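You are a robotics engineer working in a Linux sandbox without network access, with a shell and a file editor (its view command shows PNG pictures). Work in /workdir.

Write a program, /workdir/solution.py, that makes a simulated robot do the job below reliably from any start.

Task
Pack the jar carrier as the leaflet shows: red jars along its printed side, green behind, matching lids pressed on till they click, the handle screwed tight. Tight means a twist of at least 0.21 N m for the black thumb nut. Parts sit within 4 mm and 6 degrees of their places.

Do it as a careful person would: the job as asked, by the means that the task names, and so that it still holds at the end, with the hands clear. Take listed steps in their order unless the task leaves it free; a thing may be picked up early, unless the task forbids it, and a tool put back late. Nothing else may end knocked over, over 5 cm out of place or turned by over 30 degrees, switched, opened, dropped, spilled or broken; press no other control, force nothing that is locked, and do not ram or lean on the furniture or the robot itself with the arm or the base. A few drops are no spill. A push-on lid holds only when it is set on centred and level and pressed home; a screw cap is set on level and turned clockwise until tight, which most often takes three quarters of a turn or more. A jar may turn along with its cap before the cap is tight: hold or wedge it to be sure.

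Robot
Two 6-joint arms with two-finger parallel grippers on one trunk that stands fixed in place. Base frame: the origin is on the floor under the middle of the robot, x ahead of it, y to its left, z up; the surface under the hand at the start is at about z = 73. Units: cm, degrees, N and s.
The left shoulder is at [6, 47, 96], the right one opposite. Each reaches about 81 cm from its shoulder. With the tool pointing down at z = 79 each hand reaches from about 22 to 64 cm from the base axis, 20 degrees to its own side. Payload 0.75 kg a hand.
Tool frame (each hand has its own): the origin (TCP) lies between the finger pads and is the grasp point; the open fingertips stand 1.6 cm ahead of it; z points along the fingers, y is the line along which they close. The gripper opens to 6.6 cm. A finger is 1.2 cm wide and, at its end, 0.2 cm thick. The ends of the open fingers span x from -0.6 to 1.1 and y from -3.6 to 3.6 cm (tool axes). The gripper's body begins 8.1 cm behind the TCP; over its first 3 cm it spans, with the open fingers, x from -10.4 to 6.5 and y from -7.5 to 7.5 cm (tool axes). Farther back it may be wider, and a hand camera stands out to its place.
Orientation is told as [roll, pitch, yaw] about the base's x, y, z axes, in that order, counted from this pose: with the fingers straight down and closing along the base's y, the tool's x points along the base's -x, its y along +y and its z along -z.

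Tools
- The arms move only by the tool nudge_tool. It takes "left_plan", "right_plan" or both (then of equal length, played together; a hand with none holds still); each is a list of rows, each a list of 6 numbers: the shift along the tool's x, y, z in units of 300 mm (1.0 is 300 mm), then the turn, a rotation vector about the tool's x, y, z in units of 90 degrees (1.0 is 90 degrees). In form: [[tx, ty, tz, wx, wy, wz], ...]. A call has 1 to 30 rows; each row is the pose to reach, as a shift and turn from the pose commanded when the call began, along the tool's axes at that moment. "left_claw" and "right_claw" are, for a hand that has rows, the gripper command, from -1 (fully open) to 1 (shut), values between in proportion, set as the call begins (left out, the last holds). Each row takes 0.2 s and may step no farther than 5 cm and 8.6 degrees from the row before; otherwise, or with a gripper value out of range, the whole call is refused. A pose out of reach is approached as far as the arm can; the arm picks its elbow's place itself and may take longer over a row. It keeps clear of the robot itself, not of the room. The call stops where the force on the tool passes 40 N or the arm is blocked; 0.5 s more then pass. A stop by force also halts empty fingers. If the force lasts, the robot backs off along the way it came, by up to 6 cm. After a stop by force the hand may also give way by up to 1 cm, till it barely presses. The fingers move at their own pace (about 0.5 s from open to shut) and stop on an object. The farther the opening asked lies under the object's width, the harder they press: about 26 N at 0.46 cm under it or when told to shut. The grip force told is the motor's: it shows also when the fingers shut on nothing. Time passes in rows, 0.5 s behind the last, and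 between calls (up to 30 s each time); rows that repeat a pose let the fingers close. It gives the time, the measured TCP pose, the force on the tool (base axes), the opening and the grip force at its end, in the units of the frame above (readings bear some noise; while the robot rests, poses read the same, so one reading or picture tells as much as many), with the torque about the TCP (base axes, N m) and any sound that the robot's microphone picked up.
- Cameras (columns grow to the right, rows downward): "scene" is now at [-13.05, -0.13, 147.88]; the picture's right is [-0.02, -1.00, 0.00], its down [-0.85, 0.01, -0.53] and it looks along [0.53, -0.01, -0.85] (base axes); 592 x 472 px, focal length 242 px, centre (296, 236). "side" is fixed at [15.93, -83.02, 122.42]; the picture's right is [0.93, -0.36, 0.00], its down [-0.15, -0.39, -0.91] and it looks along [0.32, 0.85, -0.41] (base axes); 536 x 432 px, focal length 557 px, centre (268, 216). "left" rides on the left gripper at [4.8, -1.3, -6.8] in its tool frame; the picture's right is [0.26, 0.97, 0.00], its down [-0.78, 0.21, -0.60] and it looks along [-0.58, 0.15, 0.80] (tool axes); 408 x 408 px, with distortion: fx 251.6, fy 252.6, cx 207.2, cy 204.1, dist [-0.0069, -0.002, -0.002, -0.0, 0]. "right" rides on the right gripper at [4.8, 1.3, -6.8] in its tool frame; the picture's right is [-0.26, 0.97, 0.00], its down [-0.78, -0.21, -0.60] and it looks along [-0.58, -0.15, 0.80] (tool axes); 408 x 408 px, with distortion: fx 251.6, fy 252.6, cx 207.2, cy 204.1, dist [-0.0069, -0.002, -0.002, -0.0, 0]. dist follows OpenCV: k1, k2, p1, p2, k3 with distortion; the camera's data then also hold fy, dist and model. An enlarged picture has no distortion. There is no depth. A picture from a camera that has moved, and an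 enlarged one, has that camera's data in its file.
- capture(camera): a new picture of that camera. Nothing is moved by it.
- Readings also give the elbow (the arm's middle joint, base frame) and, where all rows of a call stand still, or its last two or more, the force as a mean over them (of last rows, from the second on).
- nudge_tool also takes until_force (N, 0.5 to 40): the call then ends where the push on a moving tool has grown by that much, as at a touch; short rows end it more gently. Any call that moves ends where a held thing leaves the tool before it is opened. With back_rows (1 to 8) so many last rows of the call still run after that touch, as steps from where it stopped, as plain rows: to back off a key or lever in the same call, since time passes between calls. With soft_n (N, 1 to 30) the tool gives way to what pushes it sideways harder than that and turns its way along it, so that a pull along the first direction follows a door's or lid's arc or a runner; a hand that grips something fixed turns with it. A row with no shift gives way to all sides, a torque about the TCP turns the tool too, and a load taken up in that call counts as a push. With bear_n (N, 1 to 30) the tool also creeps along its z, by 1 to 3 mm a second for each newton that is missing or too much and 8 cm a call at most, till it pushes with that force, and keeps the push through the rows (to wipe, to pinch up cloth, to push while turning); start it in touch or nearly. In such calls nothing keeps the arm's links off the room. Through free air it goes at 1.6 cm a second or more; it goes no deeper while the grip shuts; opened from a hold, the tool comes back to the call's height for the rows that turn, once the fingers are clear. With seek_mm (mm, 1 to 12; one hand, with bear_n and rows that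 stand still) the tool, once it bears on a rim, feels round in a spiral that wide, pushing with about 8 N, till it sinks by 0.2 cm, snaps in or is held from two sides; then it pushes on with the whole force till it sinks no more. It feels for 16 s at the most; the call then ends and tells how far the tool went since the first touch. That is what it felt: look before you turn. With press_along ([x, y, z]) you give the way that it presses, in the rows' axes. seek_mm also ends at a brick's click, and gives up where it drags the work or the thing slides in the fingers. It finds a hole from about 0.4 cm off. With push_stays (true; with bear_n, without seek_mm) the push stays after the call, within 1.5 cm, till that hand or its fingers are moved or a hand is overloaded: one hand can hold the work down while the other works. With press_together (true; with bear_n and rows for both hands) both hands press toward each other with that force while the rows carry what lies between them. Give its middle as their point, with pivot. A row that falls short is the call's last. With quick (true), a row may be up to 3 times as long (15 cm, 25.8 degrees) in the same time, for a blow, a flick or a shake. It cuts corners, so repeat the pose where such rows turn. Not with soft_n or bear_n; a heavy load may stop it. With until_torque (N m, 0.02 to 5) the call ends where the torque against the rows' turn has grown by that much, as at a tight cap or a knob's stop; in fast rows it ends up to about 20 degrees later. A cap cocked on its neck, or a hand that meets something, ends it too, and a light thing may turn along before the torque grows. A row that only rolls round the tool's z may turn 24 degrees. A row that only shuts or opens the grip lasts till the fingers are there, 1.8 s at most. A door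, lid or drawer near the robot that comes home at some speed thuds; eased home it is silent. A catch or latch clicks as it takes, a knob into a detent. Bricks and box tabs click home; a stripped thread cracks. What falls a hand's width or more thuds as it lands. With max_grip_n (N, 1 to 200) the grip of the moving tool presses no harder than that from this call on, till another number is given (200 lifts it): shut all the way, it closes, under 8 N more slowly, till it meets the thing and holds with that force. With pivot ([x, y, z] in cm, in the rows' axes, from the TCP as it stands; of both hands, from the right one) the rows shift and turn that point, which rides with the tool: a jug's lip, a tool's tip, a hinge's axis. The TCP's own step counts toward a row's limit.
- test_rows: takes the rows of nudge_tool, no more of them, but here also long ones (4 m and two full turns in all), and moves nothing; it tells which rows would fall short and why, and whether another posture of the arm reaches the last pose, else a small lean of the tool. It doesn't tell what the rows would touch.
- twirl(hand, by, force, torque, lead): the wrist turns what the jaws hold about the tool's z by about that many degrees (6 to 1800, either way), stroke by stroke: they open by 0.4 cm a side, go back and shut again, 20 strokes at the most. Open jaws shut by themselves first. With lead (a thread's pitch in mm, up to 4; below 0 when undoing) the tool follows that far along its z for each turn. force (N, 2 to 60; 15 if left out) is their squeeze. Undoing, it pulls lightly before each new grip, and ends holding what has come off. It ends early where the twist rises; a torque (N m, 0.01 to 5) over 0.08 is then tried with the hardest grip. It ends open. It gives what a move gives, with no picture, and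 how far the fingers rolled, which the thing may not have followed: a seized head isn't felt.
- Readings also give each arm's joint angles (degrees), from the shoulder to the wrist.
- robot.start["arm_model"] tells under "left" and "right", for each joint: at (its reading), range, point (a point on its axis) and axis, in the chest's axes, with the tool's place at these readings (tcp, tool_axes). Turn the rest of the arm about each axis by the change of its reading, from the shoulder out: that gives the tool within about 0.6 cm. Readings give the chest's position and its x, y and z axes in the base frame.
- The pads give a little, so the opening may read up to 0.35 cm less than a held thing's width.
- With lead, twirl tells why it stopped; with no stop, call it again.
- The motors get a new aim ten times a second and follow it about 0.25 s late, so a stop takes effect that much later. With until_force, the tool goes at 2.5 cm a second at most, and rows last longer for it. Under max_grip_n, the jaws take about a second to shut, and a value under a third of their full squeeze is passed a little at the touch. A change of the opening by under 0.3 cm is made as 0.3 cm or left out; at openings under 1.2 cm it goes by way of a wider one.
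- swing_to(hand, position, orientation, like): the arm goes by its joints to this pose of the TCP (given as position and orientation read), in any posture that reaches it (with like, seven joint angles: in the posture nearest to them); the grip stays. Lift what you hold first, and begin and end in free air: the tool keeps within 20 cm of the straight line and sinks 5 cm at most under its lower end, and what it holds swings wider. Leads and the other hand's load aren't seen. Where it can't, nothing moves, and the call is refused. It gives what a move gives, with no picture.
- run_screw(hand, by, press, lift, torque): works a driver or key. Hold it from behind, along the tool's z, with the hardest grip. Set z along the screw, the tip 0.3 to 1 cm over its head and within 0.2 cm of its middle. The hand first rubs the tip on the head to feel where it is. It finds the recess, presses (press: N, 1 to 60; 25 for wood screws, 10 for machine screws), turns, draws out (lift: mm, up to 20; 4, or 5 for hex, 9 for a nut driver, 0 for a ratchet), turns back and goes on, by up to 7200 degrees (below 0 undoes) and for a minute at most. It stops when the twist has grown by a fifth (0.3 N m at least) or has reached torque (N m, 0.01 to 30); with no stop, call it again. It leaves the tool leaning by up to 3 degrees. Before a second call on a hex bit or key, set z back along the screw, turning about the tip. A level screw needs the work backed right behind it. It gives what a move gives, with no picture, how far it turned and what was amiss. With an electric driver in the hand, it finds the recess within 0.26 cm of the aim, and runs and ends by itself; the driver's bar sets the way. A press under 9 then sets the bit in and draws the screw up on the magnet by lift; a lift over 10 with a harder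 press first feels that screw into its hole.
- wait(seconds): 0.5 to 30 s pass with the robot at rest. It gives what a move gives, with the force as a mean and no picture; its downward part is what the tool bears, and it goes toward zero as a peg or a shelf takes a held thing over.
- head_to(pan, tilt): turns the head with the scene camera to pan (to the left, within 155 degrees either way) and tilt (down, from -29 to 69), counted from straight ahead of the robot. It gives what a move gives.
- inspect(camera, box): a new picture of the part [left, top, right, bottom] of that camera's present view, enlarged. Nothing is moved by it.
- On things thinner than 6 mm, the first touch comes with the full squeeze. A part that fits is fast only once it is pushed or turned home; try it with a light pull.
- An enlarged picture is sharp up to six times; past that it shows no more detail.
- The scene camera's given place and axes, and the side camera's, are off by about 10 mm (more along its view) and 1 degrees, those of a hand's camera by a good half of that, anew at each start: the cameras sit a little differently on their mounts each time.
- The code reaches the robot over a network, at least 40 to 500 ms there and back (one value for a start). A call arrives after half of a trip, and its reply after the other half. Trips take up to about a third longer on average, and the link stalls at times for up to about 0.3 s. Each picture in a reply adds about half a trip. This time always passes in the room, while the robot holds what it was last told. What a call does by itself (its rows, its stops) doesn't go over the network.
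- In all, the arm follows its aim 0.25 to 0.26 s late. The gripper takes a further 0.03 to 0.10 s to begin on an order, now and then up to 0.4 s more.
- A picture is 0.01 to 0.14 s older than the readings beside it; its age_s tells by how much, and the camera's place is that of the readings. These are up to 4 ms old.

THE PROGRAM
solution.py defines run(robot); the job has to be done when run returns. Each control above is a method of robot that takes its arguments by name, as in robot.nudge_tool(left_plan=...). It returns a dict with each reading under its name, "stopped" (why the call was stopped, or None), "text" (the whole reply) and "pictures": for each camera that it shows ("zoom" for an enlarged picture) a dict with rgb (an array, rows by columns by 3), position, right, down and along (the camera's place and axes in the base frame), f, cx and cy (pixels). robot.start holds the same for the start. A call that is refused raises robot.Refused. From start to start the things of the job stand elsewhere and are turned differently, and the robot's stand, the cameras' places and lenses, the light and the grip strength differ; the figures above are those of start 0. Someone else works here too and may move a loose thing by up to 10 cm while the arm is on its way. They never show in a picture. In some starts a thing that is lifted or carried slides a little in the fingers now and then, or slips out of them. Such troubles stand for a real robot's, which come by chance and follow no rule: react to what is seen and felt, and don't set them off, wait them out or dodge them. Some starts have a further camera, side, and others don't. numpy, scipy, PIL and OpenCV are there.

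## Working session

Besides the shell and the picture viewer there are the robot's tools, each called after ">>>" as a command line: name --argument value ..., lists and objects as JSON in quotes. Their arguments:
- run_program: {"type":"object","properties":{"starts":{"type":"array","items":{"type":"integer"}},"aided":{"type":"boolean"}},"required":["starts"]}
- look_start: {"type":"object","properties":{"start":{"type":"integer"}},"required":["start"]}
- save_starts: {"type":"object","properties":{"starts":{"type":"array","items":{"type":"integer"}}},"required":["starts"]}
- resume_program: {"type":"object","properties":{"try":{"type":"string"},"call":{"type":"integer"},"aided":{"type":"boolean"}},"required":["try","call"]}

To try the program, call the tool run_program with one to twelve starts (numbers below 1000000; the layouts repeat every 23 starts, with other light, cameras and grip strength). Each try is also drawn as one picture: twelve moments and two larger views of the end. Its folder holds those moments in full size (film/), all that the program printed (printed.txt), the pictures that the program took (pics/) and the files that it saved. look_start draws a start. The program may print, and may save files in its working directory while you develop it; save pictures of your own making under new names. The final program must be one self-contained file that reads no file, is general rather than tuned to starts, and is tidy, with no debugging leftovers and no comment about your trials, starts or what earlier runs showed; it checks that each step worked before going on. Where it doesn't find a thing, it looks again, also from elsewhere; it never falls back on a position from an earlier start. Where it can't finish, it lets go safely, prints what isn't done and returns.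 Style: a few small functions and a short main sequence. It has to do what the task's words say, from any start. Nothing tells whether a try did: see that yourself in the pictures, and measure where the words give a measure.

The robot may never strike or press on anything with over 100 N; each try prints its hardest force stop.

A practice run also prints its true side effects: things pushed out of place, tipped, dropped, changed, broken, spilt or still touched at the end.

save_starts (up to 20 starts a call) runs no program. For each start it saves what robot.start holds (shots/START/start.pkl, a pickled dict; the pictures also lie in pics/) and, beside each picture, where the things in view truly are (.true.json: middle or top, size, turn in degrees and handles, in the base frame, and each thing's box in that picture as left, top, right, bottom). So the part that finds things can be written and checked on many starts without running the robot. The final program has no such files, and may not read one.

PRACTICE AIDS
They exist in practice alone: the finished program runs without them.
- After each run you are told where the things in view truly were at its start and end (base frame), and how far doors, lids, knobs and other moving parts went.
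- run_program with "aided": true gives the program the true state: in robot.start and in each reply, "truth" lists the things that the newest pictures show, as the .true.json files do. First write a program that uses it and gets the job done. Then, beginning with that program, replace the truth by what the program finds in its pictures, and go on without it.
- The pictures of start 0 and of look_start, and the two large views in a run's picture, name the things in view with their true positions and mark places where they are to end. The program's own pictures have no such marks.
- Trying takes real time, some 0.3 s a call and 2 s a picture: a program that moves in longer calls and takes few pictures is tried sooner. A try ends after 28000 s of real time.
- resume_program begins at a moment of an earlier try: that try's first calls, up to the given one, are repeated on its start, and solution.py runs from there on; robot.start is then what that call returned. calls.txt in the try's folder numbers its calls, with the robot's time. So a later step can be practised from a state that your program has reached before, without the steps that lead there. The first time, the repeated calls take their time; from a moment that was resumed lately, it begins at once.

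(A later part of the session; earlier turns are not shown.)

```bash
cd /workdir; wc -l src/*.py dev/*; cat dev/build.sh; cat src/g_job.py
```

```text
   117 src/a_geometry.py
   184 src/b_shapes.py
   294 src/c_vision.py
   389 src/d_world.py
   286 src/e_planning.py
   123 src/f_arm.py
   425 src/g_job.py
    28 dev/base0.py
    37 dev/base1.py
     6 dev/build.sh
    68 dev/calib0.py
    62 dev/calib1.py
    70 dev/finger.py
    33 dev/kin0.py
    25 dev/layouts.py
     3 dev/lib.py
    14 dev/mont.py
     5 dev/par.sh
    43 dev/smoke.py
    30 dev/t_detect.py
    19 dev/t_ground.py
    15 dev/t_hand.py
    22 dev/t_plan.py
    23 dev/t_plan0.py
    27 dev/t_sag.py
     9 dev/t_survey.py
    68 dev/tools.py
    93 dev/vis0.py
    15 dev/x_sysid.py
   106 dev/z_debug.py
  2639 total
#!/bin/bash
# build.sh [final] | build.sh [RESUME-path step [stop [extra file]]]
cd /workdir
if [ "$1" = final ]; then cat src/[a-y]_*.py > solution.py; else
 { cat src/[a-y]_*.py; if [ -n "$1" ] && [ "$1" != - ]; then echo "RESUME=('/workdir/runs/$1/state$2.pkl',$2)"; else echo "RESUME=None"; fi; echo "STOP=${3:-99}"; cat dev/z_debug.py; [ -n "$4" ] && cat $4; } > solution.py; fi
python3 -m py_compile solution.py && wc -l solution.py

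# ---------------------------------------------------------------- the job

HALVES, WHOLE = ((30, 76, -4, 44), (30, 76, -44, 4)), (30, 76, -44, 44)
LOOKOUTS = [(hand, pinch(x, y * side, TABLE + 22, -30 * side, 25)) for x, y in ((56, 22), (50, 6)) for hand, side in SIDE.items()]
ENTRIES = {"long divider": POST_TOP - FLOOR, "short divider": WALL_TOP - FLOOR, "jar": WALL_TOP - FLOOR,
           "lid": 1.2, "handle": STUD_TOP - POST_TOP, "nut": STUD_TOP - HANDLE_TOP}


class Packer:
    def __init__(self, robot):
        self.robot, self.world = robot, World(robot.start)
        self.planner = Planner(self.world)
        self.arms = {name: Arm(robot, hand) for name, hand in self.world.hands.items()}
        self.homes = {}

    # ---- looking

    def scene_view(self, area):
        corners = box_corners(area[:2], area[2:], (TABLE, TABLE + 9))
        pixels = self.overview.project(corners).clip(0, self.overview.free.shape[::-1])
        box = [int(value) for value in (*pixels.min(0), *pixels.max(0))]
        view = View(self.robot.inspect(camera="scene", box=box)["pictures"]["zoom"], self.world.scene)
        self.world.mask_robot(view)
        return view

    def hand_view(self, arm):
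        view = arm.hand.view(self.robot.capture(camera=arm.name)["pictures"][arm.name])
        self.world.mask_robot(view)
        return view

    def table_views(self):
        return [self.scene_view(area) for area in HALVES], self.scene_view(WHOLE)

    def first_look(self):
        self.robot.head_to(pan=0, tilt=48)
        for arm in self.arms.values():
            arm.swing_to_park()
        picture = self.robot.capture(camera="scene")["pictures"]["scene"]
        self.world.scene.put(camera_pose(picture), SCENE_DOUBT)
        self.overview = View(picture, self.world.scene)
        halves, whole = self.table_views()
        self.world.level_camera(halves)
        self.world.survey(halves, whole)
        for arm in self.arms.values():
            view = arm.hand.view(self.robot.capture(camera=arm.name)["pictures"][arm.name])
            arm.hand.calibrate_mount(view)
            self.world.mask_robot(view)
            self.world.track([view], [])
        self.world.map_ground(whole)
        self.world.find_front(whole)

    def look(self, arm, things, scene=False):
        """Fits the belief to the hand's picture, and to one from the head if asked. Gives the supports."""
        for thing in things:
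            thing.loosen()
        support = {}
        if scene:
            x, y = arm.pose[:2, 3]
            support = self.world.track([self.scene_view((x - 14, x + 14, y - 17, y + 17))], things)
        for thing, value in self.world.track([self.hand_view(arm)], things).items():
            support[thing] = max(value, support.get(thing, 0))
        return support

    def find_things(self, dropped, step):
        """Checks where everything is, and searches for what is gone, from the head and then from the hands."""
        world = self.world
        halves, whole = self.table_views()
        world.review(halves)
        world.survey(halves, whole)
        for thing in (thing for thing in dropped if thing.lost):
            world.retrieve(halves, thing, [self.homes[thing], self.seat_of(step)])
        world.map_ground(whole)
        for hand, pose in LOOKOUTS:
            if world.lacking():
                self.travel(self.arms[hand], pose)
                view = self.hand_view(self.arms[hand])
                world.track([view], [])
                world.survey([view], view)

    # ---- moving an arm about

    def travel(self, arm, pose, opening=None):
        self.park(self.arms[OTHER[arm.name]])
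        self.go(arm, pose, opening)

    def go(self, arm, pose, opening=None):
        width = max(arm.hand.width, opening or 0)
        arm.move(*self.planner.route(arm.name, arm.pose, pose, width, arm.load, 2.5 if arm.load else 4.0), opening=opening)

    def park(self, arm):
        if not arm.parked:
            self.go(arm, tool_at(*PARKS[arm.name]))
            arm.parked = True

    def hover(self, arm, target, things, tolerance, lever=3.0, scene=False):
        """Brings the tool onto the pose that `target` gives, as exactly as the pictures tell."""
        for _ in range(4):
            arm.lower(target())
            self.look(arm, things, scene)
            if arm.miss(target(), lever) < tolerance:
                break

    # ---- taking and letting go

    def approach(self, arm, thing, plan):
        """Brings the open fingers round a thing."""
        grasp = inv(thing.pose) @ plan.source @ plan.grasp.tool
        clear = (WALL_TOP if thing.kind == "carrier" else thing.shape.height) - grasp[2, 3] + TIP
        before = thing.pose

        def target(height):
            return within_reach(arm.name, shift(0, 0, height) @ thing.pose @ grasp)

        self.travel(arm, target(clear + 2.0), min(6.6, plan.grasp.width + 1.4))
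        if self.look(arm, [thing], scene=True).get(thing, 0) < 0.55 or norm((thing.pose - before)[:3, 3]) > 1.2:
            raise Trouble(f"the {thing} is not where it was")
        self.hover(arm, lambda: target(clear + 0.4), [thing], 0.18)
        arm.lower(target(0), free=False)
        return grasp

    def pick(self, arm, thing, plan):
        grasp = self.approach(arm, thing, plan)
        x, _, z, _, pitch, _ = untwist(inv(arm.pose) @ thing.pose @ grasp)
        arm.grip(0)
        if not arm.holds(thing.kind):
            raise Trouble(f"the fingers did not close on the {thing}")
        self.homes[thing] = thing.parent, thing.pose
        thing.hold(arm.hand, twist((x, 0, z, 0, pitch, 0)) @ inv(plan.grasp.tool))
        arm.load = thing

    def withdraw(self, arm, top):
        """Opens the fingers a little and draws them up, to above that height."""
        arm.load = None
        arm.grip(min(6.6, arm.hand.width + 1.0))
        arm.through(shift(0, 0, np.clip(top + TIP + 1.5 - arm.pose[2, 3], 1, 5.5)) @ arm.pose, step=0.8)

    def release(self, arm, parent):
        thing = arm.load
        thing.set_down(parent)
        self.withdraw(arm, thing.pose[2, 3] + thing.shape.height)
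        if self.look(arm, [thing], scene=True).get(thing, 1) < 0.5:
            raise Trouble(f"the {thing} did not stay where it was put")

    # ---- putting things down

    def tool_for(self, arm, goal, height=0.0):
        """The tool's pose that puts the load so high over the goal."""
        return within_reach(arm.name, shift(0, 0, height) @ goal @ inv(arm.load.local))

    def stance(self, arm, goal):
        """The goal, turned the way round in which the load is best put there as it is held now."""
        grasp = Grasp(inv(arm.load.local), arm.hand.width + 0.15, 0)
        (cost,), (pose,) = self.planner.stance_costs(arm.name, arm.load, goal, [grasp], 0.8, slack=0.3)
        if cost >= NEVER:
            raise Trouble(f"the {arm.load} can't be put down as it is held")
        return pose

    def sink(self, arm, pose, tolerance, forces=(4, 8)):
        """Pushes harder and harder till the tool is about down at the pose. Tells how far above it stays."""
        last = 0
        for force in forces:
            if arm.pose[2, 3] - pose[2, 3] < tolerance:
                break
            arm.press(pose, force, last)
            last = force
        return arm.pose[2, 3] - pose[2, 3]

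    def put_on_table(self, arm, goal):
        self.travel(arm, self.tool_for(arm, self.stance(arm, goal), 2.0))
        self.look(arm, [arm.load], scene=True)
        pose = self.tool_for(arm, self.stance(arm, goal))
        arm.lower(pose, free=False)
        self.sink(arm, pose, 0.05, (3,))
        self.release(arm, None)

    def bring(self, arm, base, place):
        """Holds the load over its place on the base. Gives that place, turned as the load is to go in."""
        thing = arm.load
        for _ in range(3):
            held, goal = thing.local, self.stance(arm, base.pose @ place)
            turned = inv(base.pose) @ goal
            self.travel(arm, self.tool_for(arm, goal, ENTRIES[thing.kind] + 2.5))
            if self.look(arm, [thing, base], scene=True).get(base, 1) < 0.5:
                raise Trouble(f"the {base} is not where it was")
            if norm(untwist(inv(held) @ thing.local) * (1, 1, 1, 8, 8, 0)) < 0.5:
                break
        return turned

    def tip_in(self, arm, place, rim):
        """Brings a divider past a rim one end after the other, each held off from its side."""
        thing, carrier = arm.load, self.world.carrier
        slant = np.degrees(0.62 / thing.shape.radius)

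        def target(along, height, angle):
            return self.tool_for(arm, carrier.pose @ place @ shift(0, along, rim + height) @ turn("x", angle))

        self.hover(arm, lambda: target(0.15, 1.15, slant), [thing, carrier], 0.18, 6.0)
        arm.through(target(0.2, 0, slant), target(-0.2, -0.1, slant), target(-0.2, -0.7, 0), step=0.3, free=False)
        if self.sink(arm, target(-0.2, -0.7, 0), 0.45) > 0.45:
            raise Trouble(f"the {thing} caught on a rim")

    def seat(self, arm, base, place):
        pose = self.tool_for(arm, base.pose @ place)
        arm.through(pose, step=0.4, free=False)
        if self.sink(arm, pose, 0.05, (3, 6, 10)) > 0.4:
            raise Trouble(f"the {arm.load} did not go home")
        arm.press(arm.pose, 1.5, 1.5)

    def centre(self, arm, place, jar=None):
        """Shifts the load where it stands till it is at its place. A lid takes its jar along."""
        thing, carrier = arm.load, self.world.carrier
        for _ in range(3):
            if jar:
                jar.put(standing(*thing.pose[:2, 3], 0, jar.pose[2, 3]), jar.play(), carrier)
            self.look(arm, [thing])
            goal = min(stances(thing.kind, carrier.pose @ place), key=lambda pose: norm(pose - thing.pose))
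            if arm.miss(self.tool_for(arm, goal), 0 if thing.shape.round else 5) < 0.18:
                break
            arm.through(self.tool_for(arm, goal, 0.3), self.tool_for(arm, goal), step=0.2, free=False)

    def fit_divider(self, arm, base, place):
        for rim in (POST_TOP, WALL_TOP) if arm.load.kind == "long divider" else (WALL_TOP,):
            self.tip_in(arm, place, rim - FLOOR)
        self.seat(arm, base, place)

    def fit_jar(self, arm, base, place):
        self.hover(arm, lambda: self.tool_for(arm, base.pose @ place, ENTRIES["jar"] + 0.5), [arm.load, base], 0.2)
        self.seat(arm, base, place)

    def fit_lid(self, arm, jar, place):
        self.hover(arm, lambda: self.tool_for(arm, jar.pose @ place, ENTRIES["lid"] + 0.5), [arm.load, jar], 0.15)
        pose, last, arm.heard = self.tool_for(arm, jar.pose @ place), 0, ""
        arm.through(shift(0, 0, 0.6) @ pose, step=0.3, free=False)
        for force in (5, 16, 21, 26, 32):
            arm.press(pose, force, last)
            last = force
            if arm.heard:
                break
        arm.press(arm.pose, 1.0, last)
        if not arm.heard:
            raise Trouble(f"the {arm.load} did not click")

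    def insert(self, arm, step):
        """Fits the load at the step's place, with a fresh start if it catches."""
        thing, base = arm.load, self.seat_of(step)[0]
        fit = getattr(self, "fit_" + thing.kind.split()[-1])
        for attempts_left in (2, 1, 0):
            place = self.bring(arm, base, shift(0, 0, LID_SEAT) if thing.kind == "lid" else step.place)
            try:
                return fit(arm, base, place)
            except Trouble as trouble:
                if not attempts_left or not arm.holds(thing.kind):
                    raise
                print(f"Trying again: {trouble}")

    # ---- making room and reach

    def set_aside(self, thing, plan):
        if plan.cost >= NEVER:
            raise Trouble(f"there is no room for the {thing}")
        self.pick(self.arms[plan.hand], thing, plan)
        self.put_on_table(self.arms[plan.hand], plan.goal)

    def own_hand(self, thing):
        """The hand that will pack a loose thing."""
        if thing.kind != "nut":
            return next(step.hand for step in STEPS if step.kind == thing.kind)
        others = [nut.pose[1, 3] for nut in self.world.known("nut") if nut is not thing]
        return "left" if thing.pose[1, 3] > max(others, default=0) else "right"

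    def reaches(self, thing, hand):
        return self.planner.ends(thing, thing.pose, 1.4)[hand][0].min() < 6

    def stray_nuts(self):
        """The nuts that the other hand has to pass on to their own, and can while there is room."""
        return [nut for nut in self.world.known("nut") if not nut.packed and not self.reaches(nut, self.own_hand(nut))
                and self.planner.via_table(nut, None, self.own_hand(nut)).cost < 16]

    def clear_away(self, thing, reserved):
        """Sets a thing down outside the reserved room and near its own hand, helped by the other one if need be."""
        hand = self.own_hand(thing)
        if not self.reaches(thing, hand):
            self.set_aside(thing, self.planner.via_table(thing, None, hand))
        self.set_aside(thing, self.planner.via_table(thing, None, hand, reserved))

    def draw_carrier(self, steps, insist=False):
        """Slides the carrier to where these steps are better reached, after clearing its way."""
        carrier, planner = self.world.carrier, self.planner
        now = NEVER if insist else planner.strain(carrier.pose[None], steps)[0]
        for cost, pose, blockers in itertools.islice(planner.work_poses(steps), 40):
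            if cost > now - 2:
                break
            with supposing(carrier, carrier.pose, blockers):
                movable = planner.direct(carrier, pose).cost < NEVER
            with supposing(carrier, pose, blockers):
                ready = movable and self.next_move(steps[0])[0].cost < 16
            if ready:
                reserved = [(carrier.shape, way) for way in planner.slide([pose])[0]]
                for thing in blockers + [nut for nut in self.stray_nuts() if nut not in blockers]:
                    self.clear_away(thing, reserved)
                return self.pull(pose)

    def pull(self, pose):
        carrier = self.world.carrier
        plan = self.planner.direct(carrier, pose)
        arm = self.arms[plan.hand]
        self.approach(arm, carrier, plan)
        arm.grip(0)
        grasp = inv(carrier.pose) @ arm.pose
        arm.move(sweep(arm.name, arm.pose, pose @ grasp, 0.5), free=False)
        moved = arm.pose @ inv(grasp)
        carrier.put(standing(*moved[:2, 3], yaw_of(moved)), on_table(0.5, 2))
        self.withdraw(arm, arm.pose[2, 3] + 1)
        if self.look(arm, [carrier], scene=True).get(carrier, 0) < 0.5:
            raise Trouble("the carrier did not follow")

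    # ---- the steps

    def occupant(self, kind, place):
        """The thing of a kind that is at a place in the carrier, if one is."""
        goal = self.world.carrier.pose @ place
        return next((thing for thing in self.world.known(kind) if norm((thing.pose - goal)[:3, 3]) < 2.2), None)

    def seat_of(self, step):
        """What a step's thing rests on, and its pose there."""
        jar = step.kind == "lid" and self.occupant("jar", shift(0, 0, -LID_SEAT) @ step.place)
        return (jar, jar.pose @ shift(0, 0, LID_SEAT)) if jar else (self.world.carrier, self.world.carrier.pose @ step.place)

    def loose(self, step):
        things = [t for t in self.world.known(step.kind) if t.colour == step.colour and not t.packed]
        return [thing for thing in things if self.planner.in_carrier(thing.pose)] or things

    def fault(self, step):
        """How far the step's thing is from its place, as a share of what is allowed."""
        thing = self.occupant(step.kind, step.place)
        if thing is None or not thing.packed:
            return np.inf
        offset = inv(self.world.carrier.pose @ step.place) @ thing.pose
        yaw = 0 if thing.shape.round else (yaw_of(offset) + 90) % 180 - 90
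        return max(norm(offset[:3, 3]) / 0.4, np.hypot(tilt_of(offset), yaw) / 6)

    def next_move(self, step):
        return self.planner.onward(self.loose(step), self.world.carrier.pose @ step.place, step.hand)

    def fetch(self, steps):
        """Picks up a thing for the first step, by way of the table if no one grasp serves both ends."""
        for _ in range(4):
            plan, thing, via_table = self.next_move(steps[0])
            if thing is None:
                raise Trouble(f"no loose {steps[0].colour} {steps[0].kind} is to be seen")
            if plan.cost > 30:
                self.draw_carrier(steps, insist=True)
            elif via_table:
                self.set_aside(thing, plan)
            else:
                self.pick(self.arms[plan.hand], thing, plan)
                return self.arms[plan.hand]
        raise Trouble(f"the {thing} can't be brought to its place")

    def pack(self, steps):
        """Brings a thing to the first step's place, or shifts the one that is there."""
        step = steps[0]
        thing, base = self.occupant(step.kind, step.place), self.seat_of(step)[0]
        if thing and thing.packed:
            plan = self.planner.direct(thing, thing.pose)
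            if plan.cost >= NEVER:
                raise Trouble(f"the {thing} sits badly and is out of reach")
            arm = self.arms[plan.hand]
            self.pick(arm, thing, plan)
        else:
            arm = self.fetch(steps)
            self.insert(arm, step)
            arm.load.packed = True
        if step.kind in ("short divider", "jar", "lid"):
            self.centre(arm, step.place, base if step.kind == "lid" else None)
        self.release(arm, base)

    def put_back(self, arm):
        """Puts a thing that could not be packed back where it was taken."""
        parent, pose = self.homes[arm.load]
        if parent is None:
            return self.put_on_table(arm, pose)
        self.seat(arm, parent, self.bring(arm, parent, inv(parent.pose) @ pose))
        self.release(arm, parent)

    def clear_hands(self):
        """Empties both hands and parks them. Gives the things that have slipped out."""
        dropped = []
        for arm in self.arms.values():
            if arm.load and arm.holds(arm.load.kind) and not arm.load.packed:
                with contextlib.suppress(Trouble):
                    self.put_back(arm)
            if arm.load:
                dropped.append(arm.load)
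                arm.load.lost, arm.load.holder = True, None
            if arm.load or arm.reading("grasp_force") > 3:
                self.withdraw(arm, arm.pose[2, 3])
            self.park(arm)
        return dropped

    def achieve(self, number):
        """Works at a step till the pictures show it done."""
        step = STEPS[number]
        for attempt in range(6):
            try:
                if number in (0, 1, 3) or attempt:
                    self.draw_carrier(STEPS[number:])
                self.pack(STEPS[number:])
                if self.fault(step) < 0.75:
                    return
                raise Trouble(f"the {step.colour} {step.kind} is off its place")
            except Trouble as trouble:
                print(f"Looking again: {trouble}")
                self.find_things(self.clear_hands(), step)
                if self.fault(step) < 0.85:
                    return
        raise Trouble(f"the {step.colour} {step.kind} could not be packed")


def run(robot):
    packer = Packer(robot)
    packer.first_look()
    for number in range(len(STEPS)):
        packer.achieve(number)
```

```bash
cd /workdir; cat src/f_arm.py; cat dev/smoke.py; cat dev/z_debug.py
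```

```text
# ---------------------------------------------------------------- moving an arm

STIFFNESS = np.array([130, 245, 245, 50, 50, 12])
FRICTION = np.array([0.22, 0.72, 0.35, 0.1, 0.05, 0.25])
LEARNING = np.array([0.6, 0.6, 0.6, 0.3, 0.3, 0.3])
WEIGHTS = {"jar": 1.8, "handle": 0.5}
PARKS = {hand: ([30, 38 * side, 100], [0, -40, -62 * side]) for hand, side in SIDE.items()}


def giving(hand, angles, weight, point):
    """How far each joint gives under a weight at a point, which is told from the joints' frames."""
    frames = np.array(joint_frames(hand, angles))
    axes = frames[np.arange(6), :3, ["xyz".index(axis) for axis in JOINT_AXES]]
    torques = (axes * np.cross(point - frames[:6, :3, 3], (0, 0, -weight))).sum(1) / 100
    return np.degrees(torques / STIFFNESS)


def sagging(angles):
    """How far the joints give under the arm's own weight."""
    upper, fore, tool = np.cos(np.radians(np.cumsum(angles[[1, 2, 4]])))
    return np.array([0, 0.42 * upper + 0.94 * fore + 0.2 * tool, 0.58 * fore + 0.2 * tool, 0, 0, 0])


class Trouble(Exception):
    """Something did not go as planned."""


class Arm:
    """Brings the tool to true poses, leading each joint's command by its sag and friction."""

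    def __init__(self, robot, hand):
        self.robot, self.hand, self.name = robot, hand, hand.name
        self.bias, self.drag, self.command = np.zeros(6), np.zeros(6), hand.read
        self.parked, self.load, self.reply, self.heard = False, None, robot.start, ""

    @property
    def pose(self):
        return self.hand.tool.pose

    def reading(self, name):
        return self.reply[f"{self.name}_{name}"]

    def call(self, tool, **arguments):
        self.reply = getattr(self.robot, tool)(**arguments)
        self.hand.take(self.reply)
        self.heard += "".join(line for line in self.reply["text"].splitlines() if line.startswith("heard"))
        return self.reply

    def holds(self, kind):
        """Whether the fingers are as far apart as they are on such a thing."""
        return 0.8 * WIDTHS[kind] < self.hand.width + 0.15 < WIDTHS[kind] + 0.5

    def swing_to_park(self):
        position, orientation = PARKS[self.name]
        self.call("swing_to", hand=self.name, position=position, orientation=orientation)
        self.command, self.bias, self.drag, self.parked = tool_at(position, orientation), np.zeros(6), np.zeros(6), True

    def lead(self, angles, push=0.0):
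        """How far the commands have to lead the joints for the tool to push down with that force."""
        weight = WEIGHTS.get(self.load.kind, 0) if self.load else 0
        return (self.bias + FRICTION * self.drag - sagging(angles)
                + giving(self.name, angles, push - weight, joint_frames(self.name, angles)[-1][:3, 3]))

    def commands_for(self, poses, pushes=0.0):
        commands, turned = [], self.hand.angles
        for angles, push in zip(map(self.hand.angles_for, poses), np.broadcast_to(pushes, len(poses))):
            moving = np.abs(angles - turned) > 0.08
            self.drag, turned = np.where(moving, np.sign(angles - turned), self.drag), np.where(moving, angles, turned)
            command = joint_frames(self.name, angles + self.lead(angles, push))[-1]
            last = commands[-1] if commands else self.command
            change = untwist(inv(last) @ command)
            count = int(max(norm(change[:3]) / 4.8, np.degrees(norm(change[3:])) / 8.2)) + 1
            commands += [last @ twist(change * (k + 1) / count) for k in range(count)]
        return commands

    def send(self, commands, opening=None, **options):
        """Plays the commands, in as many calls as it takes."""
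        if opening is not None:
            options[self.name + "_claw"] = float(np.clip(1 - opening / 3.3, -1, 1))
        for first in range(0, len(commands), 30):
            chunk = commands[first:first + 30]
            rows = [(untwist(inv(self.command) @ command) / np.repeat((30, np.pi / 2), 3)).tolist() for command in chunk]
            self.call("nudge_tool", **{self.name + "_plan": rows}, **options)
            self.command, self.parked = chunk[-1], False
            if self.reply["stopped"]:
                self.lose_command()
                raise Trouble(self.reply["stopped"])
            if self.load and not self.holds(self.load.kind):
                raise Trouble(f"the {self.load} slipped out")

    def lose_command(self):
        """After a call that moved the command by itself, it is taken to be where the joints would rest."""
        self.drag = np.zeros(6)
        self.command = joint_frames(self.name, self.hand.angles + self.lead(self.hand.angles))[-1]

    def move(self, *legs, opening=None, free=True):
        """Goes along legs of poses, with a short halt after each. In free air it learns how the joints sag."""
        self.send(self.commands_for([pose for leg in legs for pose in leg + leg[-1:]]), opening)
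        if free:
            angles = self.hand.angles
            self.bias += LEARNING * (joints_for(self.name, self.command) - angles - self.lead(angles)).clip(-1, 1)

    def press(self, pose, force, start=0.0):
        """Pushes straight down with a force that grows to so many N, if the tool is held at this pose."""
        pushes = np.r_[np.linspace(start, force, int(abs(force - start) / 2.5) + 2)[1:], force]
        self.send(self.commands_for([within_reach(self.name, pose)] * len(pushes), pushes))

    def through(self, *poses, step=0.5, **options):
        """Goes slowly from pose to pose."""
        poses = [within_reach(self.name, pose) for pose in poses]
        self.move(*(sweep(self.name, a, b, step) for a, b in zip([self.pose] + poses, poses)), **options)

    def lower(self, pose, **options):
        """Comes onto a pose from straight above, so that friction always acts on the joints alike."""
        self.through(raised(pose, max(self.pose[2, 3] - 0.3, pose[2, 3] + 0.5)), pose, **options)

    def miss(self, pose, lever=3.0):
        """How far sideways the tool is from a pose, with its turn counted at so many cm."""
        return np.hypot(norm(pose[:2, 3] - self.pose[:2, 3]), lever * norm(untwist(inv(pose) @ self.pose)[3:]))

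    def grip(self, opening):
        self.send([self.command] * 3, opening)
# runs solution.py against an ideal mock robot with blind looks; catches plain Python errors
import sys,os,pickle,glob,runpy,numpy as np
from scipy.spatial.transform import Rotation
n=int(sys.argv[1]) if len(sys.argv)>1 else 9; faults=set(map(int,sys.argv[2:]))
L=pickle.load(open(glob.glob(f'/workdir/runs/00[78]_start{n}/log.pkl')[0],'rb'))
os.makedirs('/tmp/smoke',exist_ok=True); os.chdir('/tmp/smoke')
G={'__name__':'sol'}; exec(compile(open('/workdir/solution.py').read(),'solution.py','exec'),G)
E=L['log']; scene=[e for e in E if e['tag'] in('half','all')]; P=[None]
init=G['Packer'].__init__
def _init(s,r): init(s,r); P[0]=s
G['Packer'].__init__=_init
G['Packer'].look=lambda s,arm,things,scene=False:{t:1 for t in things}
def blind(s,dropped,step):
    for t in dropped: t.lost=False; t.put(s.homes[t][1],t.play(),s.homes[t][0])
G['Packer'].find_things=blind
class R:
    class Refused(Exception): pass
    def __init__(s): s.start=L['start']; s.state={k:v for k,v in scene[0]['read'].items()}; s.k=0; s.cmd={}; s.n=0; s.near={}
    def reply(s,**k):
        s.n+=1; return {**s.state,'stopped':None,'text':'heard: snap\nok','time':float(s.n),**k}
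    def head_to(s,**k): return s.reply()
    def wait(s,**k): return s.reply()
    def swing_to(s,hand,position,orientation): s.cmd[hand]=G['tool_at'](position,orientation); return s.reply()
    def capture(s,camera):
        e=scene[2] if camera=='scene' else [e for e in E if e['tag']=='park' and e['cam']==camera][0]; return {'pictures':{camera:dict(e['pic'])},'text':''}
    def inspect(s,camera,box): s.k+=1; return {'pictures':{'zoom':dict(scene[(s.k-1)%3]['pic'])},'text':''}
    def twirl(s,hand,**k): s.state[hand+'_gripper_width']=3.8; return s.reply(text='the twist reached 0.3 N m')
    def nudge_tool(s,**k):
        for h in('left','right'):
            if h+'_plan' not in k: continue
            rows=np.array(k[h+'_plan'])*np.repeat((30,np.pi/2),3); T=[np.eye(4)]+[G['twist'](r) for r in rows]
            for a,b in zip(T,T[1:]):
                d=G['untwist'](np.linalg.inv(a)@b); assert np.linalg.norm(d[:3])<=5 and np.degrees(np.linalg.norm(d[3:]))<=8.6
            s.cmd[h]=s.cmd[h]@T[-1]; q=G['joints_for'](h,s.cmd[h]); q=q+G['sagging'](q)*0.8; pose=G['joint_frames'](h,q)[-1]
            s.state[h+'_position']=pose[:3,3].tolist(); s.state[h+'_orientation']=Rotation.from_matrix((pose@G['DOWN'].T)[:3,:3]).as_euler('xyz',degrees=True).tolist()
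            if h+'_claw' in k:
                w=(1-k[h+'_claw'])*3.3
                if w<0.01:
                    t=min([t for t in P[0].world.known() if t.kind in G['WIDTHS']],key=lambda t:np.linalg.norm((t.pose-pose)[:3,3]+(0,0,t.shape.height))); w=G['WIDTHS'][t.kind]-0.12
                s.state[h+'_gripper_width']=w
            if s.n+1 in faults: s.state[h+'_gripper_width']=0.0; return s.reply(stopped='the held thing left the tool')
        return s.reply()
G['run'](R())

# ================= debug hooks (dev only)
import os, pickle, time, traceback
np.set_printoptions(suppress=True, linewidth=200, precision=2)
DBG = dict(n=0, calls=0, truth=None, t=0.0, pics=True, packer=None)
_print = print
LOGF = open("log.txt", "w")
def dbg(*a):
    _print(f"{DBG['calls']:4d} {DBG['t']:6.1f}", *a, file=LOGF, flush=True)
class Spy:
    def __init__(s, robot): s.r = robot; s.start = robot.start; s.Refused = robot.Refused
    def __getattr__(s, name):
        def call(**k):
            r = getattr(s.r, name)(**k); DBG["calls"] += 1
            if name in ("capture", "inspect"): DBG["pic"] = DBG.get("pic", -1) + 1; list(r["pictures"].values())[0]["n"] = DBG["pic"]
            if "truth" in r: DBG["truth"] = r["truth"]
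            if "time" in r: DBG["t"] = r["time"]
            if name not in ("capture", "inspect"):
                extra = [l for l in r["text"].split("\n") if l.strip() and not l.startswith(("left_", "right_", "time", "chest", "head pan", "truth", "left joints", "right joints"))]
                if extra: dbg("   TEXT", name, " | ".join(extra)[:600])
            return r
        return call
def overlay(view, w, scale=2):
    im = cv2.resize(view.rgb, None, fx=scale, fy=scale, interpolation=cv2.INTER_CUBIC)
    for s in w.sights(view):
        for p in view.project(apply(s.node.pose, s.edges[:, :3])):
            cv2.circle(im, tuple(np.round(((p + .5) * scale - .5) * 16).astype(int).tolist()), 12, (255, 0, 255) if s.node.holder else (0, 255, 255), -1, cv2.LINE_AA, 4)
    return im
def fmt(pose):
    v = untwist(pose); return f"[{v[0]:.2f} {v[1]:.2f} {v[2]:.2f} | {np.degrees(v[3]):.1f} {np.degrees(v[4]):.1f} {np.degrees(v[5]):.1f}]"
def wrap(cls, name, after=None, before=None):
    if not hasattr(cls, name): return
    old = getattr(cls, name)
    def new(self, *a, **k):
        st = before(self, *a, **k) if before else None
        r = old(self, *a, **k)
        if after: after(self, r, st, *a, **k)
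        return r
    setattr(cls, name, new)
wrap(View, "__init__", lambda v, r, st, picture, camera: setattr(v, "n", picture.get("n")))
def _track_b(w, views, things): return [(t, t.pose, inv(views[0].camera.pose) @ t.pose) for t in things], views[0].camera.pose
def _track_a(w, r, st, views, things):
    DBG["n"] += 1; v = views[0]; cam = "scene" if v.camera is w.scene else [h.name for h in w.hands.values() if h.camera is v.camera][0]
    s = "; ".join(f"{t} {r.get(t, -1):.2f} d{v.camera.pose[:3, :3] @ ((inv(v.camera.pose) @ t.pose)[:3, 3] - rel[:3, 3])}" + (f" tilt {tilt_of(t.pose):.1f}" if t.holder else "") for t, p, rel in st[0][:3])
    low = [f"{t}:{x:.2f}" for t, x in r.items() if x < 0.5]
    dbg(f"  look#{DBG['n']} {cam} mean {np.mean(list(r.values()) or [0]):.2f} n{len(r)}", s, "LOW" if low else "", *low)
    if DBG["pics"]:
        cv2.imwrite(f"o{DBG['n']:03d}_{cam}.jpg", overlay(v, w)[..., ::-1], [1, 85])
        pickle.dump(dict(cam=v.camera.pose, f=v.f, centre=v.centre, things=[(t.kind, t.pose, bool(t.holder)) for t in w.known()], call=DBG["calls"], pic=v.n, tools={n: (h.tool.pose, h.width) for n, h in w.hands.items()}), open(f"o{DBG['n']:03d}_{cam}.pkl", "wb"))
wrap(World, "track", _track_a, _track_b)
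def _move_a(arm, r, st, *legs, **k):
    tgt = legs[-1][-1]
    dbg(f" move {arm.name[0]} {[len(l) for l in legs]} to {tgt[:3, 3]} lean {180 - tilt_of(tgt):.0f} err {arm.pose[:3, 3] - tgt[:3, 3]} {np.degrees(norm(untwist(inv(tgt) @ arm.pose)[3:])):.1f} dq {arm.hand.angles - arm.hand.angles_for(tgt)} F {arm.reading('contact_force')} w {arm.hand.width}")
wrap(Arm, "move", _move_a)
MOVES = open("moves.pkl", "wb")
def _send_a(arm, r, st, commands, *a, **k):
    pickle.dump(dict(hand=arm.name, qc=joints_for(arm.name, arm.command), q=arm.hand.angles, q0=st, drag=arm.drag, load=arm.load.kind if arm.load else None, by=traceback.extract_stack()[-3].name, n=len(commands), call=DBG["calls"], F=arm.reading("contact_force"), T=arm.reading("wrist_torque"), qr=arm.reading("joint angles"), bias=arm.bias.copy(), stop=r, z=arm.pose[2, 3]), MOVES); MOVES.flush()
wrap(Arm, "send", _send_a, lambda arm, *a, **k: arm.hand.angles.copy())
wrap(Arm, "press", lambda arm, r, st, tgt, force, *a: dbg(f" press {arm.name[0]} {force} err {arm.pose[:3, 3] - tgt[:3, 3]} {np.degrees(norm(untwist(inv(tgt) @ arm.pose)[3:])):.1f} dq {arm.hand.angles - arm.hand.angles_for(tgt)} F {arm.reading('contact_force')} T {arm.reading('wrist_torque')} w {arm.hand.width}"))
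wrap(Arm, "grip", lambda arm, r, st, *a, **k: dbg(f" grip {arm.name[0]} {a} w {arm.hand.width} f {arm.reading('grasp_force')} F {arm.reading('contact_force')}"))
wrap(Packer, "pick", None, lambda p, arm, thing, plan: dbg(f"PICK {thing} {arm.name} at {thing.pose[:2, 3]} cost {plan.cost:.1f} lean {180 - tilt_of(plan.grasp.tool):.0f} tcp {plan.grasp.tool[:3, 3]}"))
for _n in ("pull", "put_on_table", "bring", "seat", "release", "set_aside", "clear_hands", "find_things", "put_back", "fit_lid", "fit_handle", "fit_nut", "tip_in", "centre"):
    wrap(Packer, _n, None, lambda p, *a, _n=_n, **k: dbg(_n.upper(), *[x[:3, 3] if isinstance(x, np.ndarray) else x for x in a if isinstance(x, (np.ndarray, Thing))]))
def truth_report(p):
    T = DBG["truth"]
    if not T: return
    T = [t for t in T if "centre" in t]
    c = [t for t in T if t["name"] == "jar carrier"]
    if not c: return
    C = standing(*c[0]["centre"][:2], c[0]["yaw"] + 90); dbg("   TRUE carrier", c[0]["centre"], c[0]["yaw"] + 90, "believed", p.world.carrier.pose[:2, 3], round(yaw_of(p.world.carrier.pose), 1))
    for t in T:
        q = apply(inv(C), np.array(t["centre"]))
        if t is not c[0] and abs(q[0]) < 8 and abs(q[1]) < 12: dbg("   TRUE", t["name"], q, "yaw", t["yaw"] - c[0]["yaw"], "tilt", t["tilt"], t["foot_top_z"])
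def _pack_b(p, k):
    step = STEPS[k]; dbg(f"STEP {k} {step.colour} {step.kind}")
    state = dict(world=p.world, overview=p.overview, arms={n: {k: v for k, v in vars(a).items() if k != "robot"} for n, a in p.arms.items()}, calls=DBG["calls"], other={k: v for k, v in vars(p).items() if k not in ("robot", "world", "planner", "arms", "overview")})
    class P(pickle.Pickler):
        def persistent_id(s, o):
            if isinstance(o, type) and o.__name__ in globals() and globals()[o.__name__] is o and o.__module__ == World.__module__: return ("cls", o.__name__)
            if isinstance(o, Shape): return ("shape", [k for k, v in SHAPES.items() if v is o][0])
    P(open(f"state{k}.pkl", "wb")).dump(state)
    if k >= STOP: raise SystemError("STOP")
wrap(Packer, "achieve", lambda p, r, st, k: (truth_report(p), dbg("   FAULTS", np.array([p.fault(s) for s in STEPS[:k + 1]]))), _pack_b)
def print(*a):
    dbg("PRINT", *a); _print(*[str(x)[:90] for x in a])
wrap(World, "survey", lambda w, r, st, *a, **k: dbg("SURVEY lacking", w.lacking()))
def load_state(p, path):
    class U(pickle.Unpickler):
        def persistent_load(s, i): return globals()[i[1]] if i[0] == "cls" else SHAPES[i[1]]
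    st = U(open(path, "rb")).load(); p.world = st["world"]; p.overview = st["overview"]; p.planner = Planner(p.world); DBG["calls"] = st["calls"]; vars(p).update(st["other"])
    for n, a in p.arms.items(): vars(a).update(st["arms"][n])
_run = run
def run(robot):
    t0 = time.time()
    try:
        if RESUME:
            p = Packer.__new__(Packer); p.robot = Spy(robot); p.arms = {n: Arm.__new__(Arm) for n in SIDE}
            for a in p.arms.values(): a.robot = p.robot
            load_state(p, RESUME[0]); resumed(p, RESUME[1])
        else:
            globals()["STEPS_"] = STEPS; _run(Spy(robot))
    except Exception:
        dbg(' / '.join(l.strip() for l in traceback.format_exc().split(chr(10)) if 'in new' not in l and 'r = old' not in l and '~~' not in l and '^^' not in l)[-700:]); print(traceback.format_exc().strip().split(chr(10))[-1][-200:])
    print("calls", DBG["calls"], "sim", DBG["t"], "real", round(time.time() - t0))
def resumed(p, k):
    for number in range(k, len(STEPS)): p.achieve(number)
```

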